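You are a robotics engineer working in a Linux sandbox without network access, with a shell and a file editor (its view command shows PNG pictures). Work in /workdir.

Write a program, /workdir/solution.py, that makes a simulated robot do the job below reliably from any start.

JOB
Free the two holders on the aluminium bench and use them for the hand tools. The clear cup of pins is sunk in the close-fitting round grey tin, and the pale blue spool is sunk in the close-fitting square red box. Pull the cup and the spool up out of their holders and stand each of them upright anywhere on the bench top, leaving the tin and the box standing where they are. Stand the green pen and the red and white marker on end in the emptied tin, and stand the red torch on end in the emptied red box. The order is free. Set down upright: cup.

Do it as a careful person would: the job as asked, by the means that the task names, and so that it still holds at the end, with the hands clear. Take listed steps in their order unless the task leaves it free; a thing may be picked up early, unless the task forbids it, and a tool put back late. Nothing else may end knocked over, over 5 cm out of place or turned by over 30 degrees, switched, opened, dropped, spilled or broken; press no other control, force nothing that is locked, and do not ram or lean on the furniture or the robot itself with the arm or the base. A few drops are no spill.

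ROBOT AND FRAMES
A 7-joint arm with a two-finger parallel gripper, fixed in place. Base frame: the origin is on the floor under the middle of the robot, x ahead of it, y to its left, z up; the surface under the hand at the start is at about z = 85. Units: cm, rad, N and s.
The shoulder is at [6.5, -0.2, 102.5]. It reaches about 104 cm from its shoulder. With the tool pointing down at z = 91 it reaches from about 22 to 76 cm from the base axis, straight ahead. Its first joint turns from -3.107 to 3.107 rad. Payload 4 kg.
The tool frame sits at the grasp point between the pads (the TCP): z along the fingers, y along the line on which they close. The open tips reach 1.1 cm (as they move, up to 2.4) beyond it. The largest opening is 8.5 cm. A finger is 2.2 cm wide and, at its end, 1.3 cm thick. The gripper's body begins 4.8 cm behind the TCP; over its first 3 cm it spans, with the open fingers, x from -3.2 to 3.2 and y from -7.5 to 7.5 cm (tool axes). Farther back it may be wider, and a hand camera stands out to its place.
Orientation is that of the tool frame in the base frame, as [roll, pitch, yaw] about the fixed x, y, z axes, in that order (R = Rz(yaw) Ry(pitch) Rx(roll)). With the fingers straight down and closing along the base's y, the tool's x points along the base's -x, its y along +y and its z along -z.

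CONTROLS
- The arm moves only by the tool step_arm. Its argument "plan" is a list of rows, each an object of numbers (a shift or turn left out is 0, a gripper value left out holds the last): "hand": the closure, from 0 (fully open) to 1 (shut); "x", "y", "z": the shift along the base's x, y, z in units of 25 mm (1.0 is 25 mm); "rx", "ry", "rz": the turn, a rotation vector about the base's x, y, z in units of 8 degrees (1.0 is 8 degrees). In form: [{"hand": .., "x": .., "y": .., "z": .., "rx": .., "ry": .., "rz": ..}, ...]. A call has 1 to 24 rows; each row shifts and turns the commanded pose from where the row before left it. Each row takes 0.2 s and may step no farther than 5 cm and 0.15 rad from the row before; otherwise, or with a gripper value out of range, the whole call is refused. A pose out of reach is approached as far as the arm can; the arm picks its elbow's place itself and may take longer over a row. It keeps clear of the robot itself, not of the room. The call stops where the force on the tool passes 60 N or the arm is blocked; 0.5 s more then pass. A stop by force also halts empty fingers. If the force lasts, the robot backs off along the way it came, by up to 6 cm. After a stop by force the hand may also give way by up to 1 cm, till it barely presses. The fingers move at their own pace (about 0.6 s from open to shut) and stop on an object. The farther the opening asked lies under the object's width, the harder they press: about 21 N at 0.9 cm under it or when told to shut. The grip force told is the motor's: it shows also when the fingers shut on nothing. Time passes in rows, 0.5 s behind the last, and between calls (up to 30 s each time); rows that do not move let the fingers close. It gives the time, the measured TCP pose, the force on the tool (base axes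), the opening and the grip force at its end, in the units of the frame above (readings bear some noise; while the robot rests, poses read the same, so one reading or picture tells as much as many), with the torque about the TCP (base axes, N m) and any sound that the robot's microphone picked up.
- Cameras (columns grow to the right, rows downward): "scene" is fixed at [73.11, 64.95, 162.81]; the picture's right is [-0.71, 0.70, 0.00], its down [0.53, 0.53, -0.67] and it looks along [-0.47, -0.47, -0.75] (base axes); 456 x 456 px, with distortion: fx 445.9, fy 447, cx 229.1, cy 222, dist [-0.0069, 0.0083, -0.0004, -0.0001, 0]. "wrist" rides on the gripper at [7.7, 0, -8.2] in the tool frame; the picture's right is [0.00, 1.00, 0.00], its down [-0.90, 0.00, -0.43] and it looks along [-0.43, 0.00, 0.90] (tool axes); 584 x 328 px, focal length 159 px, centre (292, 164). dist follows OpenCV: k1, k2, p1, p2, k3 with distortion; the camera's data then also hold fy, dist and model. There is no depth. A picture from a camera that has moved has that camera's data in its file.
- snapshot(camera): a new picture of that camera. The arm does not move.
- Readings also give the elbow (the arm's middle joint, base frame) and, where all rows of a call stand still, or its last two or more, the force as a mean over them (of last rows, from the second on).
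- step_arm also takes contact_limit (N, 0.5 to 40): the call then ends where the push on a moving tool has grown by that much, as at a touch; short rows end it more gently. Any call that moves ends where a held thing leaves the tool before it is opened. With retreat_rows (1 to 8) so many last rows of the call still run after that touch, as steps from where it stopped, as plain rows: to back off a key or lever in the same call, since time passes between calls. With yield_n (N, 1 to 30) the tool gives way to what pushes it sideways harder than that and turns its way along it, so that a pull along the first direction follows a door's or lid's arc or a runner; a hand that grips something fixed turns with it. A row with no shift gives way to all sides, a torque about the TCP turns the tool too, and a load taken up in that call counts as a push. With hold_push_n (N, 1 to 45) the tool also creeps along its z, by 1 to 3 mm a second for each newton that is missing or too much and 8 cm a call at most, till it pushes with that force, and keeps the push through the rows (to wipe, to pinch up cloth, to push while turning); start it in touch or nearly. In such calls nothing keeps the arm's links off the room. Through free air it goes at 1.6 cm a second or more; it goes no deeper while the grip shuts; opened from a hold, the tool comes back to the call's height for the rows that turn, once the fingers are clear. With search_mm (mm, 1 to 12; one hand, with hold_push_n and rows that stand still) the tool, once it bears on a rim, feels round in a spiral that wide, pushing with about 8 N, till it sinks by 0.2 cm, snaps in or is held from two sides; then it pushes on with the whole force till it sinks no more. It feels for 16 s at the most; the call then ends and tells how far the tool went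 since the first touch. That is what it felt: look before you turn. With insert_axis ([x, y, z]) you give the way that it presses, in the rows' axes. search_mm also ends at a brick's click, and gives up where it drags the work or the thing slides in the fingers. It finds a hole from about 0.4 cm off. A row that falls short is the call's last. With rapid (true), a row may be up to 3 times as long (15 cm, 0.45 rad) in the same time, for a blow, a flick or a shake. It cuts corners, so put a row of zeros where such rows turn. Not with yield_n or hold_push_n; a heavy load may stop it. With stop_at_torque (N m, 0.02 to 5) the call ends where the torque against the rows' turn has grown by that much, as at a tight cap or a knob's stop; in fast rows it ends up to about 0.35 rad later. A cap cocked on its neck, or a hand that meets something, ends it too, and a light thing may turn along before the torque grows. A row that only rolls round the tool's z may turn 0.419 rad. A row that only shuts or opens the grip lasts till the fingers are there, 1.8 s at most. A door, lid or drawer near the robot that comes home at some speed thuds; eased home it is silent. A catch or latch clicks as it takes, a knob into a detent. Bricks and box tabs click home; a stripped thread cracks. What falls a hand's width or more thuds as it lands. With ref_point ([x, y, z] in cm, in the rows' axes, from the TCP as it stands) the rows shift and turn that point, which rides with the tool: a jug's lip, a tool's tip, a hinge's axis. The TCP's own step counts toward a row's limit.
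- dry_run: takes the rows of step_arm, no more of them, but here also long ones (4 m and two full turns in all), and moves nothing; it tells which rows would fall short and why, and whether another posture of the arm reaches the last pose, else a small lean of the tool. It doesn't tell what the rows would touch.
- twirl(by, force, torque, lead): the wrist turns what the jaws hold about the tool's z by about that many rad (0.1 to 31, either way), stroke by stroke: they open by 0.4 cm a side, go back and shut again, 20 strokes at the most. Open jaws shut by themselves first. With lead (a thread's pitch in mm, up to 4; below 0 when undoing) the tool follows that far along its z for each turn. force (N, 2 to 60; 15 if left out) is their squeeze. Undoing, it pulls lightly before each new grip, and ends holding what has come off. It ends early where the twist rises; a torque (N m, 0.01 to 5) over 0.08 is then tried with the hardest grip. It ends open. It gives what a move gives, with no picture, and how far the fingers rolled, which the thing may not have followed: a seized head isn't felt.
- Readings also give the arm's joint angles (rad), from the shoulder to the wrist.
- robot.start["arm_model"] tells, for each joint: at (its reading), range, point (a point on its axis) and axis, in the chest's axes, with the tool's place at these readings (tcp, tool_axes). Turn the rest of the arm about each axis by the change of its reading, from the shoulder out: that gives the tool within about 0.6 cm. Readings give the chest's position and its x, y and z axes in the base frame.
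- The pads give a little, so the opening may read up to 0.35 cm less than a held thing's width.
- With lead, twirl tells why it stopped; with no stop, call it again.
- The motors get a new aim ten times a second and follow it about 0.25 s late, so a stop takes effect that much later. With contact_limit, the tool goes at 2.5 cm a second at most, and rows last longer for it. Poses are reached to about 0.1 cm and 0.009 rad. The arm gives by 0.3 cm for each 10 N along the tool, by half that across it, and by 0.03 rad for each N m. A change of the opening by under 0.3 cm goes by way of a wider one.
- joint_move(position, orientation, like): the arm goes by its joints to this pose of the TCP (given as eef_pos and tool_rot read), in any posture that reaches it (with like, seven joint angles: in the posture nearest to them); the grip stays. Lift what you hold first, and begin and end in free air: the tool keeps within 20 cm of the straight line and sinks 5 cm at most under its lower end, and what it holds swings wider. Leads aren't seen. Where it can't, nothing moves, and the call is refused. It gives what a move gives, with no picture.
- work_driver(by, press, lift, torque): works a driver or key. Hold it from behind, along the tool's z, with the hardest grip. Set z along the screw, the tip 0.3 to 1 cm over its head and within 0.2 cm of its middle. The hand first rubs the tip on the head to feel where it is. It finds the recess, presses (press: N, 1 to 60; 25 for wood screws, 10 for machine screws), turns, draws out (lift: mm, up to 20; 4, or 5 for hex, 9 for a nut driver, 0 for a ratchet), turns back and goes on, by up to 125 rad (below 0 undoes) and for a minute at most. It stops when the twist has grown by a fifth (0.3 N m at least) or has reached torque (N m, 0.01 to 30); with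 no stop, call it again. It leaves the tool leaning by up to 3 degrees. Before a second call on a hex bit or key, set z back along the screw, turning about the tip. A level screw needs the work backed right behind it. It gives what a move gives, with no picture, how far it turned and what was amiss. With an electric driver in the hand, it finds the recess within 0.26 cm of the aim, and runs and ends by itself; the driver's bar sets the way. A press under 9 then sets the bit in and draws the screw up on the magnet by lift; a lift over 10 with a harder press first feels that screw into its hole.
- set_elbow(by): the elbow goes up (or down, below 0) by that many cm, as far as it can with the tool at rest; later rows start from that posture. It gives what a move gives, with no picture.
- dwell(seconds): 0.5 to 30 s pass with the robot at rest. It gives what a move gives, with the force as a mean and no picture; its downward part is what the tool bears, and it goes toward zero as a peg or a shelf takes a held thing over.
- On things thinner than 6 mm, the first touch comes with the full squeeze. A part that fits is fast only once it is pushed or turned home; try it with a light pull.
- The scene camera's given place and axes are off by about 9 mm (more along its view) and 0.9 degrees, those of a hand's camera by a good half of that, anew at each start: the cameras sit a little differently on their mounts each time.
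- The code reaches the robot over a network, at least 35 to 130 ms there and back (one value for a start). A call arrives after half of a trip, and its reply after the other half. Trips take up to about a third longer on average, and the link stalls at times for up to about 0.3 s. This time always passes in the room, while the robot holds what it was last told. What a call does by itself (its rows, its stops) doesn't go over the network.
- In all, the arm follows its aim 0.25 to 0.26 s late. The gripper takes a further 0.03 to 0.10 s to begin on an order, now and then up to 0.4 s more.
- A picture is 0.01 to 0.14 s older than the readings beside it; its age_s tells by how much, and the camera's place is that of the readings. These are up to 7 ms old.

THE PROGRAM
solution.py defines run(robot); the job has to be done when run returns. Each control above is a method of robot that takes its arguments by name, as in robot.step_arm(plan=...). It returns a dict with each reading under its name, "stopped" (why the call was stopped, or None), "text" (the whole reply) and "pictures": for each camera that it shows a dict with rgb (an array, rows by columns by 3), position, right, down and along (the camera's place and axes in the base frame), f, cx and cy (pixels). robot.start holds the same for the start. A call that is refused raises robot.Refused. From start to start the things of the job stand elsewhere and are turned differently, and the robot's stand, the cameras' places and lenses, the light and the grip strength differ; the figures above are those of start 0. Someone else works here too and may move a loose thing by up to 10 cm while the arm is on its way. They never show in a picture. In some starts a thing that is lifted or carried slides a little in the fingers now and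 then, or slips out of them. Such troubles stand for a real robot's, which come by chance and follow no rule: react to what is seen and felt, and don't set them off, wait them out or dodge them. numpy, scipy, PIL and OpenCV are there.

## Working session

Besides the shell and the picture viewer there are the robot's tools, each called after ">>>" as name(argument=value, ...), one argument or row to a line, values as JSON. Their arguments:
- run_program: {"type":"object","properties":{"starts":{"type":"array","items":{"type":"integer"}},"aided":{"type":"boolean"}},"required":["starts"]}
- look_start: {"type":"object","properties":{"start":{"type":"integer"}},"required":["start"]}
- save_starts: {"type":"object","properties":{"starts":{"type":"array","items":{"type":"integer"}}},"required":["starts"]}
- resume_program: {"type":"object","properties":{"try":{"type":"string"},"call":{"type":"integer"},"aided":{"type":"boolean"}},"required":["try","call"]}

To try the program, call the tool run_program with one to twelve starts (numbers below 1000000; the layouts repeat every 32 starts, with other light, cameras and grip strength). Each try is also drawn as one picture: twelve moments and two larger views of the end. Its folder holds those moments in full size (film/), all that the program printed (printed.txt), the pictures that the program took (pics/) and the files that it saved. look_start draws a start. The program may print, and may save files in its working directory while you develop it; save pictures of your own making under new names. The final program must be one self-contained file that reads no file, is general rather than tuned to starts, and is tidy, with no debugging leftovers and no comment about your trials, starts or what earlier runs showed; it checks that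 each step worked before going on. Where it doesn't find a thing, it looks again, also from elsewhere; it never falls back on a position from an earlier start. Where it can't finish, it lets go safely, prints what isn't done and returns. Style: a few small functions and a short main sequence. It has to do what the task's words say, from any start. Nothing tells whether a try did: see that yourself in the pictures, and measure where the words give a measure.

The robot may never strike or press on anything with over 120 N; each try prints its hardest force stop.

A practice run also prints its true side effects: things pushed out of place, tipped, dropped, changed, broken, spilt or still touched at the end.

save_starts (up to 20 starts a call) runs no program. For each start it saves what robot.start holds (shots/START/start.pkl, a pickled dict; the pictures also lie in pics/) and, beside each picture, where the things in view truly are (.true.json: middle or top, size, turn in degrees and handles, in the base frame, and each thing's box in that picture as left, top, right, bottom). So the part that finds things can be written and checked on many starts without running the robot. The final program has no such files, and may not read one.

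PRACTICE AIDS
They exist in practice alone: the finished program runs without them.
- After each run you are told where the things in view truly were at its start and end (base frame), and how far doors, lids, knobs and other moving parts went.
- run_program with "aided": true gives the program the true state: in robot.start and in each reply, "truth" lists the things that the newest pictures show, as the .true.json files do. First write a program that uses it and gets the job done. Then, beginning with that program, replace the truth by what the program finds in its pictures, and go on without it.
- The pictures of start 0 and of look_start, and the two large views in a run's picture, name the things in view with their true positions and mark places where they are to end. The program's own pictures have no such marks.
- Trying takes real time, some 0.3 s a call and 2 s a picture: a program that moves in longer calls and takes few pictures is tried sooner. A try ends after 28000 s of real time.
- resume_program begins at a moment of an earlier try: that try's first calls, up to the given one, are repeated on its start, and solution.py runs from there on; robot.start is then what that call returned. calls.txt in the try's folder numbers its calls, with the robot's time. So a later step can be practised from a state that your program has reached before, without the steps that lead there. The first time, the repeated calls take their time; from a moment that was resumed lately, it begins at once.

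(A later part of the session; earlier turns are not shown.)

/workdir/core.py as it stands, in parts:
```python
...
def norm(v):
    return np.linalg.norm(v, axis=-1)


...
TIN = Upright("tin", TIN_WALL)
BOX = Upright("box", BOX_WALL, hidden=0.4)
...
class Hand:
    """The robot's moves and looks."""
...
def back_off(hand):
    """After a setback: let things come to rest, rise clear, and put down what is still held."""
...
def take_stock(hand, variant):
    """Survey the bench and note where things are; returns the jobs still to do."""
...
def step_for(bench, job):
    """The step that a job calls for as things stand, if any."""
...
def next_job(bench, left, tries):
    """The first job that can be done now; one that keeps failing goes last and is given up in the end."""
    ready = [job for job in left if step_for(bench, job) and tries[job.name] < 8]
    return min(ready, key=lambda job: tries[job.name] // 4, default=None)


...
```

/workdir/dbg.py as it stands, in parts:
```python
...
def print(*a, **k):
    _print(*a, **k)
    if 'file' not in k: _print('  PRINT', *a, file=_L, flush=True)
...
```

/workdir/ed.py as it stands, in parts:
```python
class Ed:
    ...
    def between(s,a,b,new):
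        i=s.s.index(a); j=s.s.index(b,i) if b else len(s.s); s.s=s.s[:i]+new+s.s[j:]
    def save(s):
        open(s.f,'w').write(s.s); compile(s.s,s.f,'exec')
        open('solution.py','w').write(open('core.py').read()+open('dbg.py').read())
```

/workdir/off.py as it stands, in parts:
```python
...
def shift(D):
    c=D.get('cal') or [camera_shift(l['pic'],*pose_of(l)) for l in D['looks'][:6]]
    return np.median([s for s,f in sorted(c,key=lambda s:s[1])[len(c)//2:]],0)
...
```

View /workdir/runs/030_start122/film.png

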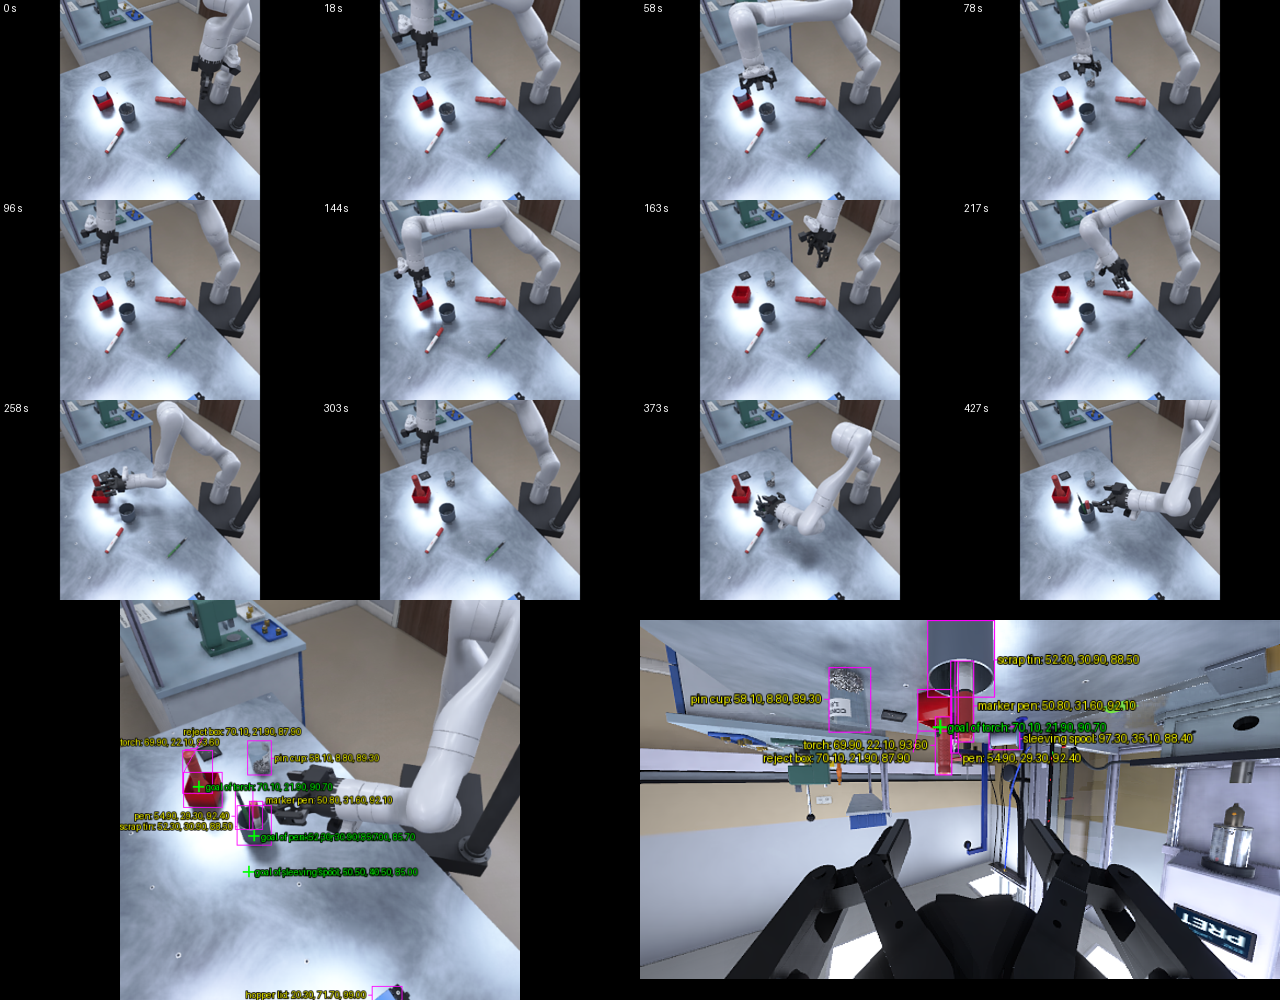

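```bash
cd /workdir; sed -n 48,100p runs/030_start122/calls.txt | tr '\n' ';'; echo; ls runs/030_start122/pics | grep png | tr '\n' ' '; echo; cat dbg.py; cat ed.py; cat summ.py
```

```text
48 102.9 s snapshot;49 135.8 s joint_move;50 136.7 s step_arm;51 136.7 s snapshot;52 138.4 s step_arm;53 142.0 s step_arm;54 142.1 s snapshot;55 143.7 s step_arm;56 146.3 s step_arm;57 148.0 s step_arm;58 153.1 s step_arm;59 155.7 s dwell;60 156.9 s step_arm;61 158.3 s step_arm;62 161.1 s joint_move;63 161.2 s snapshot;64 163.4 s joint_move;65 163.5 s snapshot;66 165.6 s joint_move;67 167.5 s joint_move;68 167.6 s snapshot;69 169.4 s joint_move;70 169.5 s snapshot;71 171.9 s joint_move;72 172.0 s snapshot;73 173.9 s step_arm;74 173.9 s snapshot;75 206.0 s joint_move;76 208.0 s joint_move;77 208.8 s step_arm;78 208.8 s snapshot;79 211.2 s step_arm;80 214.8 s step_arm;81 214.9 s snapshot;82 217.1 s step_arm;83 222.7 s joint_move;84 223.9 s step_arm;85 224.0 s snapshot;86 226.2 s step_arm;87 229.8 s step_arm;88 229.9 s snapshot;89 231.7 s step_arm;90 234.3 s step_arm;91 236.0 s step_arm;92 236.0 s snapshot;93 237.9 s step_arm;94 239.6 s joint_move;95 242.5 s joint_move;96 245.4 s joint_move;97 246.8 s step_arm;98 248.2 s joint_move;99 248.3 s snapshot;100 249.2 s step_arm;
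000_scene.png 000_wrist.png 006_wrist.png 009_wrist.png 011_wrist.png 014_wrist.png 018_wrist.png 020_wrist.png 025_wrist.png 029_wrist.png 041_wrist.png 049_wrist.png 051_wrist.png 054_wrist.png 056_wrist.png 058_wrist.png 061_wrist.png 065_wrist.png 068_wrist.png 079_wrist.png 082_wrist.png 085_wrist.png 087_wrist.png 089_wrist.png 093_wrist.png 098_wrist.png 101_wrist.png 106_wrist.png 110_wrist.png 114_wrist.png 123_wrist.png 133_wrist.png 139_wrist.png 142_wrist.png 146_wrist.png 154_wrist.png 156_wrist.png 158_wrist.png 161_wrist.png 163_wrist.png 165_wrist.png 170_wrist.png 173_wrist.png 177_wrist.png 184_wrist.png 194_wrist.png 200_wrist.png 204_wrist.png 208_wrist.png 214_wrist.png 224_wrist.png 


# ================================================================ development wrapper
import pickle as _pk, time as _tm, traceback as _tb
_L = open('log.txt', 'w'); _D = {'looks': [], 'finds': []}; _T = {}; _last = {}
_N = dict(tin='scrap tin', box='reject box', torch='torch', pen='pen', marker='marker pen', cup='pin cup', pins='pin cup', flange='sleeving spool', spool='sleeving spool')
def _log(*a): print(*a, file=_L, flush=True)
def _r(x, n=1): return np.round(np.asarray(x, float), n).tolist()
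class _Spy:
    def __init__(s, robot): s.r = robot; s.start = robot.start; s.Refused = robot.Refused; s.now = robot.start; s.up(robot.start); _D['start'] = {k: v for k, v in robot.start.items() if k != 'pictures'}
    def up(s, r):
        for t in r.get('truth', []): _T[t['name']] = t
    def snapshot(s, camera):
        r = s.r.snapshot(camera=camera); s.up(r); pic = dict(r['pictures'][camera]); pic['rgb'] = cv2.imencode('.png', pic['rgb'])[1]
        _D['looks'].append(dict(camera=camera, pic=pic, truth=dict(_T), fresh=[t['name'] for t in r.get('truth', [])], reading={k: v for k, v in s.now.items() if k not in ('pictures', 'truth', 'text')}))
        return r
    def __getattr__(s, n):
        def f(**k):
            try: r = getattr(s.r, n)(**k)
            except s.Refused as x: _log('  REFUSED', n, str(x)[:100], _r(k.get('like', []))); raise
            s.now = r
            snd = [l for l in r['text'].split('\n') if 'sound' in l or 'hear' in l]
            what = 'grip %.2f' % k['plan'][0]['hand'] if 'plan' in k and 'hand' in k['plan'][0] else '%s %d' % (n[:4], len(k.get('plan', [])))
            _log('    ', what, 't%.0f' % r['t'], _r(r['eef_pos']), 'w', r['width'], 'F', _r(r['force'], 0), 'q', _r(r['joint angles']), (r['stopped'] or '')[:60], *snd, 'LIKE %.2f' % abs(np.array(k['like']) - r['joint angles']).max() if 'like' in k else '')
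            return r
        return f
def _wrap(name, after, owner=None):
    f = getattr(owner, name) if owner else globals()[name]
    def g(*a, **k):
        r = f(*a, **k); after(r, *a, **k); return r
    setattr(owner, name, g) if owner else globals().__setitem__(name, g)
def _truth(*names):
    for n in names:
        t = _T.get(_N[n])
        if t: _log('  TRUTH', n, t['centre'], 'yaw', t['yaw'], 'tilt', t['tilt'], 'z', t['foot_top_z'])
def _found(r, thing, views, points, *a):
    t = _T.get(_N[thing.name]); x, fit = _last.pop('fit', (np.zeros(3), -1)); e = ''
    if t:
        m = 90 if thing.name == 'box' else 360
        e = 'err %s %.0f' % (_r(x[:2] - t['centre'][:2], 2), 0 if thing.name in ('tin', 'cup', 'spool') else (np.degrees(x[2]) - t['yaw'] - 180 * (thing.name == 'torch') + m / 2) % m - m / 2)
    _log('  FIND', thing.name, 'look', len(_D['looks']) - 1, 'n', len(views), _r(x), 'fit %.2f' % fit, e, 'NONE' if r is None else '')
    _D['finds'].append((thing.name, len(getattr(thing, 'outlines', ())), len(_D['looks']) - 1, len(views), None if len(points) > 3000 else points.mean(0)))
def _stood(r, hand, berth, views):
    _log('  STAND', berth.tool.name, 'look', len(_D['looks']) - 1, _r(_last['fit'][0]), 'fit %.2f' % _last['fit'][1]); _truth(berth.tool.name, berth.holder.name)
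def _looked(r, hand):
    if hand.load and hand.p[2] < 92 and hand.load.name in ('torch', 'pen', 'marker'):
        tool = dict(torch=TORCH, pen=PEN, marker=MARKER)[hand.load.name]
        _D.setdefault('held', []).append(dict(look=len(_D['looks']) - 1, name=tool.name, balls=hand.load.balls, colours=[], first=True)); _pivot(hand, tool)
def _colours(ch, hand, tool, before):
    t = _T.get(_N[tool.name]); b = hand.load.balls
    _D.setdefault('held', []).append(dict(look=len(_D['looks']) - 1, name=tool.name, balls=b, colours=[], first=False, alpha=_last.get('alpha', 0)))
    if not t: _log('  CHANGE', tool.name, '%d' % ch); return
    c = (np.array(t['centre']) - hand.p) @ hand.R
    _log('  SLIDE', tool.name, _r(c - b[:, :3].mean(0)), 'h %.1f' % (t['foot_top_z'][1] - t['foot_top_z'][0]), 'dz %.1f' % (t['foot_top_z'][0] - (hand.p + hand.R @ b[0, :3])[2]), 'change %d' % ch)
_PIVOTS = {}
def _pivot(hand, tool):
    todo = _PIVOTS.get(tool.name); _last['alpha'] = 0
    if not todo: return
    a = _last['alpha'] = todo.pop(0); load = hand.load; foot, top = load.balls[[0, -1], :3]; axis = unit(top - foot); pinch = foot - foot[0] / axis[0] * axis
    _log('  PIVOT', tool.name, a); hand.grip(tool.width + 1.5)
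    R = hand.R @ Rotation.from_rotvec([0, -np.radians(a) * np.sign(axis[0]), 0]).as_matrix()
    hand.line(hand.p + (hand.R - R) @ pinch + 0.012 * abs(a) * UP, R, step=0.5); hand.grip(0); hand.load = load
_wrap('changed_rows', _colours); _wrap('look', _looked, Hand); _wrap('arch', lambda r, hand, q: r.max() > 0.4 and _log('  ARCH %.2f' % r.max(), _r(r, 1)), Hand)
_wrap('best_fit', lambda r, *a: _last.update(fit=r)); _wrap('find', _found); _wrap('find_standing', _stood)
_wrap('camera_shift', lambda r, *a: (_D.setdefault('cal', []).append(r), _log('     CAL', _r(r[0], 2), '%.2f' % r[1])))
_wrap('close_on', lambda r, hand, thing: (_last.update(tool=thing.name), _log('  HELD', thing.name, hand.width, 'tilt %.0f' % np.degrees(np.arccos(-hand.R[2, 2])), 'cam', 'up' if hand.R[2, 0] > 0.05 else 'dn' if hand.R[2, 0] < -0.05 else '-')))
_wrap('lower', lambda r, hand, p, *a: _log('  LOWER %.2f' % (hand.p[2] - p[2]), r))
_wrap('take_out', lambda r, hand, f: _truth(f.name, f.holder.name))
_wrap('stand_back_up', lambda r, hand, f: _truth(f.name, f.holder.name)); _wrap('insert', lambda r, hand, b, p, *a: _log('  INSERT', b.name, r, '%.1f' % (hand.p[2] - p[2])))
_DROP = []
if _DROP:
    BERTHS = (); _follow = Hand.follow
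    def _dropping(hand, ps, Rs, **k):
        if _DROP and hand.load and hand.load.name == 'spool' and len(ps) > 10:
            _DROP.pop(); share = np.random.default_rng(int(abs(hand.p[0]) * 1000)).uniform(0.35, 1.0); _log('  DROP %.2f' % share)
            _follow(hand, [*ps[:11], ps[10] + share * (ps[11] - ps[10])], Rs[:12], **k); load = hand.load; hand.grip(OPEN); hand.bench.slipped.add('spool'); raise Setback('it slipped out of the fingers')
        return _follow(hand, ps, Rs, **k)
    Hand.follow = _dropping
_run = run; _print = print
def print(*a, **k):
    _print(*a, **k)
    if 'file' not in k: _print('  PRINT', *a, file=_L, flush=True)
def run(robot):
    t0 = _tm.process_time()
    try: _run(_Spy(robot))
    except Exception as x: _log(_tb.format_exc()); _print('CRASH', repr(x))
    finally:
        if _T: _truth('cup', 'spool', 'tin', 'box', 'torch', 'pen', 'marker')
        _log('  CPU %.0f' % (_tm.process_time() - t0)); _pk.dump(_D, open('log.pkl', 'wb'))
class Ed:
    def __init__(s,f='core.py'): s.f=f; s.s=open(f).read()
    def rep(s,a,b):
        assert s.s.count(a)==1,(s.s.count(a),a); s.s=s.s.replace(a,b)
    def between(s,a,b,new):
        i=s.s.index(a); j=s.s.index(b,i) if b else len(s.s); s.s=s.s[:i]+new+s.s[j:]
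    def save(s):
        open(s.f,'w').write(s.s); compile(s.s,s.f,'exec')
        open('solution.py','w').write(open('core.py').read()+open('dbg.py').read())
import sys,glob,re
for run in sys.argv[1:]:
  for d in sorted(glob.glob('runs/%03d_start*'%int(run)),key=lambda d:int(d.split('start')[1])):
    L=open(d+'/log.txt').read().split('\n'); out=[]; minfit=1
    for l in L:
        w=l.split()
        if not w: continue
        if w[0]=='PRINT': out.append('['+' '.join(w[1:]).replace('its top end is hard to get at, so it is laid down and taken anew','aux').replace('it seems to have shifted in the fingers, so it is laid down and taken anew','shift').replace('it slipped out of the fingers','slip')[:44]+']')
        if w[0]=='HELD': out.append('%s%s%s'%(w[1][:2],w[4],w[6][0]))
        if w[0]=='LOWER' and (abs(float(w[1]))>0.6 or w[2]!='True'): out.append('low'+w[1])
        if w[0]=='SLIDE':
            v=eval(re.search(r'\[.*?\]',l).group())
            if max(map(abs,v))>0.7: out.append('SLIDE%s h%s dz%s'%(v,w[w.index('h')+1],w[w.index('dz')+1]))
        if w[0] in('SLIDE','CHANGE') and int(w[-1])>2: out.append('c'+w[-1])
        if w[0]=='ARCH' and float(w[1])>0.5: out.append('A'+w[1])
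        if w[0]=='PIVOT': out.append('P'+w[-1])
        if w[0]=='INSERT' and (w[2]!='True' or abs(float(w[3]))>0.8): out.append('ins'+w[3])
        if w[0]=='FIND' and 'NONE' not in l and float(w[w.index('fit')+1])<0.55: out.append('weak-%s%s'%(w[1],w[w.index('fit')+1]))
        if w[0]=='Traceback': out.append('CRASH')
        if w[0]=='CPU': out.append('cpu'+w[1])
    T=[l for l in L if l.startswith('  TRUTH')][-7:]
    top={l.split()[1]:eval(l[l.index(' z ')+3:])[1] for l in T}
    print(d.split('start')[1]+':',' '.join(out),' '.join('%s%.1f'%(k[:2],top[k]) for k in top if k not in('tin','box')))
```

```bash
cd /workdir && cp core.py core_v7.py && cat core.py dbg.py > solution.py && python - <<'E'
from PIL import Image
ims=[Image.open('runs/030_start122/pics/%s_wrist.png'%n) for n in ('068','079','082','085')]
W=Image.new('RGB',(584*2,328*2))
for i,m in enumerate(ims): W.paste(m,(584*(i%2),328*(i//2)))
W.save('v122.png')
E
```

```text
(no output)
```

View /workdir/v122.png

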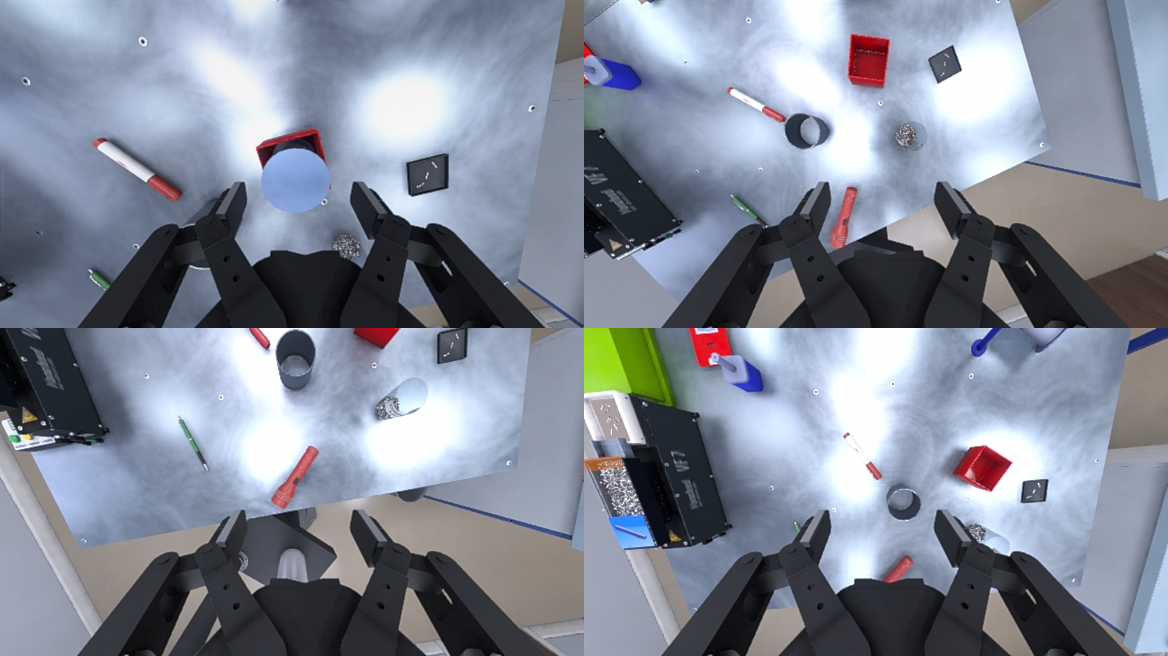

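>>> run_program(
  starts=[122],
  aided=true,
)

```text
start 122: the program ran to its end; ended at 482 s after 224 calls; force stops 0; side effects: none; picture: runs/031_start122/film.png
truly, at the start (base frame, cm): pin cup middle [52.2, 31.0, 89.7], turned -45.0 degrees; aluminium bench top top [50.5, 40.5, 85.0], turned -45.0 degrees; sleeving spool middle [67.7, 25.3, 90.1], turned -45.0 degrees; marker pen middle [54.1, 45.1, 85.9], turned -102.0 degrees; scrap tin middle [52.2, 31.0, 88.5], turned -45.0 degrees; pen middle [25.1, 42.6, 85.5], turned -122.0 degrees; torch middle [32.8, 17.4, 87.2], turned -179.0 degrees; reject box middle [67.7, 25.3, 87.9], turned -45.0 degrees; hopper lid middle [20.3, 71.7, 99.0], turned to -0.0 degrees (shut 0.0, open 112.0)
truly, at the end (base frame, cm): pin cup middle [58.0, 8.6, 89.3], turned -66.0 degrees; aluminium bench top top [50.5, 40.5, 85.0], turned -45.0 degrees; sleeving spool middle [67.7, 13.2, 89.7], turned -40.0 degrees; marker pen middle [52.6, 30.1, 92.1], turned 110.0 degrees; scrap tin middle [51.9, 31.9, 88.5], turned -47.0 degrees; pen middle [51.3, 34.8, 92.4], turned 109.0 degrees; torch middle [67.7, 25.2, 93.6], turned 20.0 degrees; reject box middle [67.7, 25.3, 87.9], turned -46.0 degrees; hopper lid middle [20.3, 71.7, 99.0], turned to -0.0 degrees (shut 0.0, open 112.0); shake button middle [6.6, 72.6, 88.4], slid to -0.0 (shut 0.0, open 0.4)
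truly, parts that move: hopper lid turns from 0 (shut) to 112 (open) degrees: -0 at the start, -0 to -0 on the way, -0 at the end; backlight button slides from 0 (shut) to 4 (open) mm: -0 at the start, -0 to -0 on the way, -0 at the end; shake button slides from 0 (shut) to 4 (open) mm: -0 at the start, -0 to -0 on the way, -0 at the end; feed button slides from 0 (shut) to 4 (open) mm: -0 at the start, -0 to -0 on the way, -0 at the end
cup: the tin was not seen in its place
spool: it slipped out of the fingers
marker: its top end is hard to get at, so it is laid down and taken anew
Done.
```

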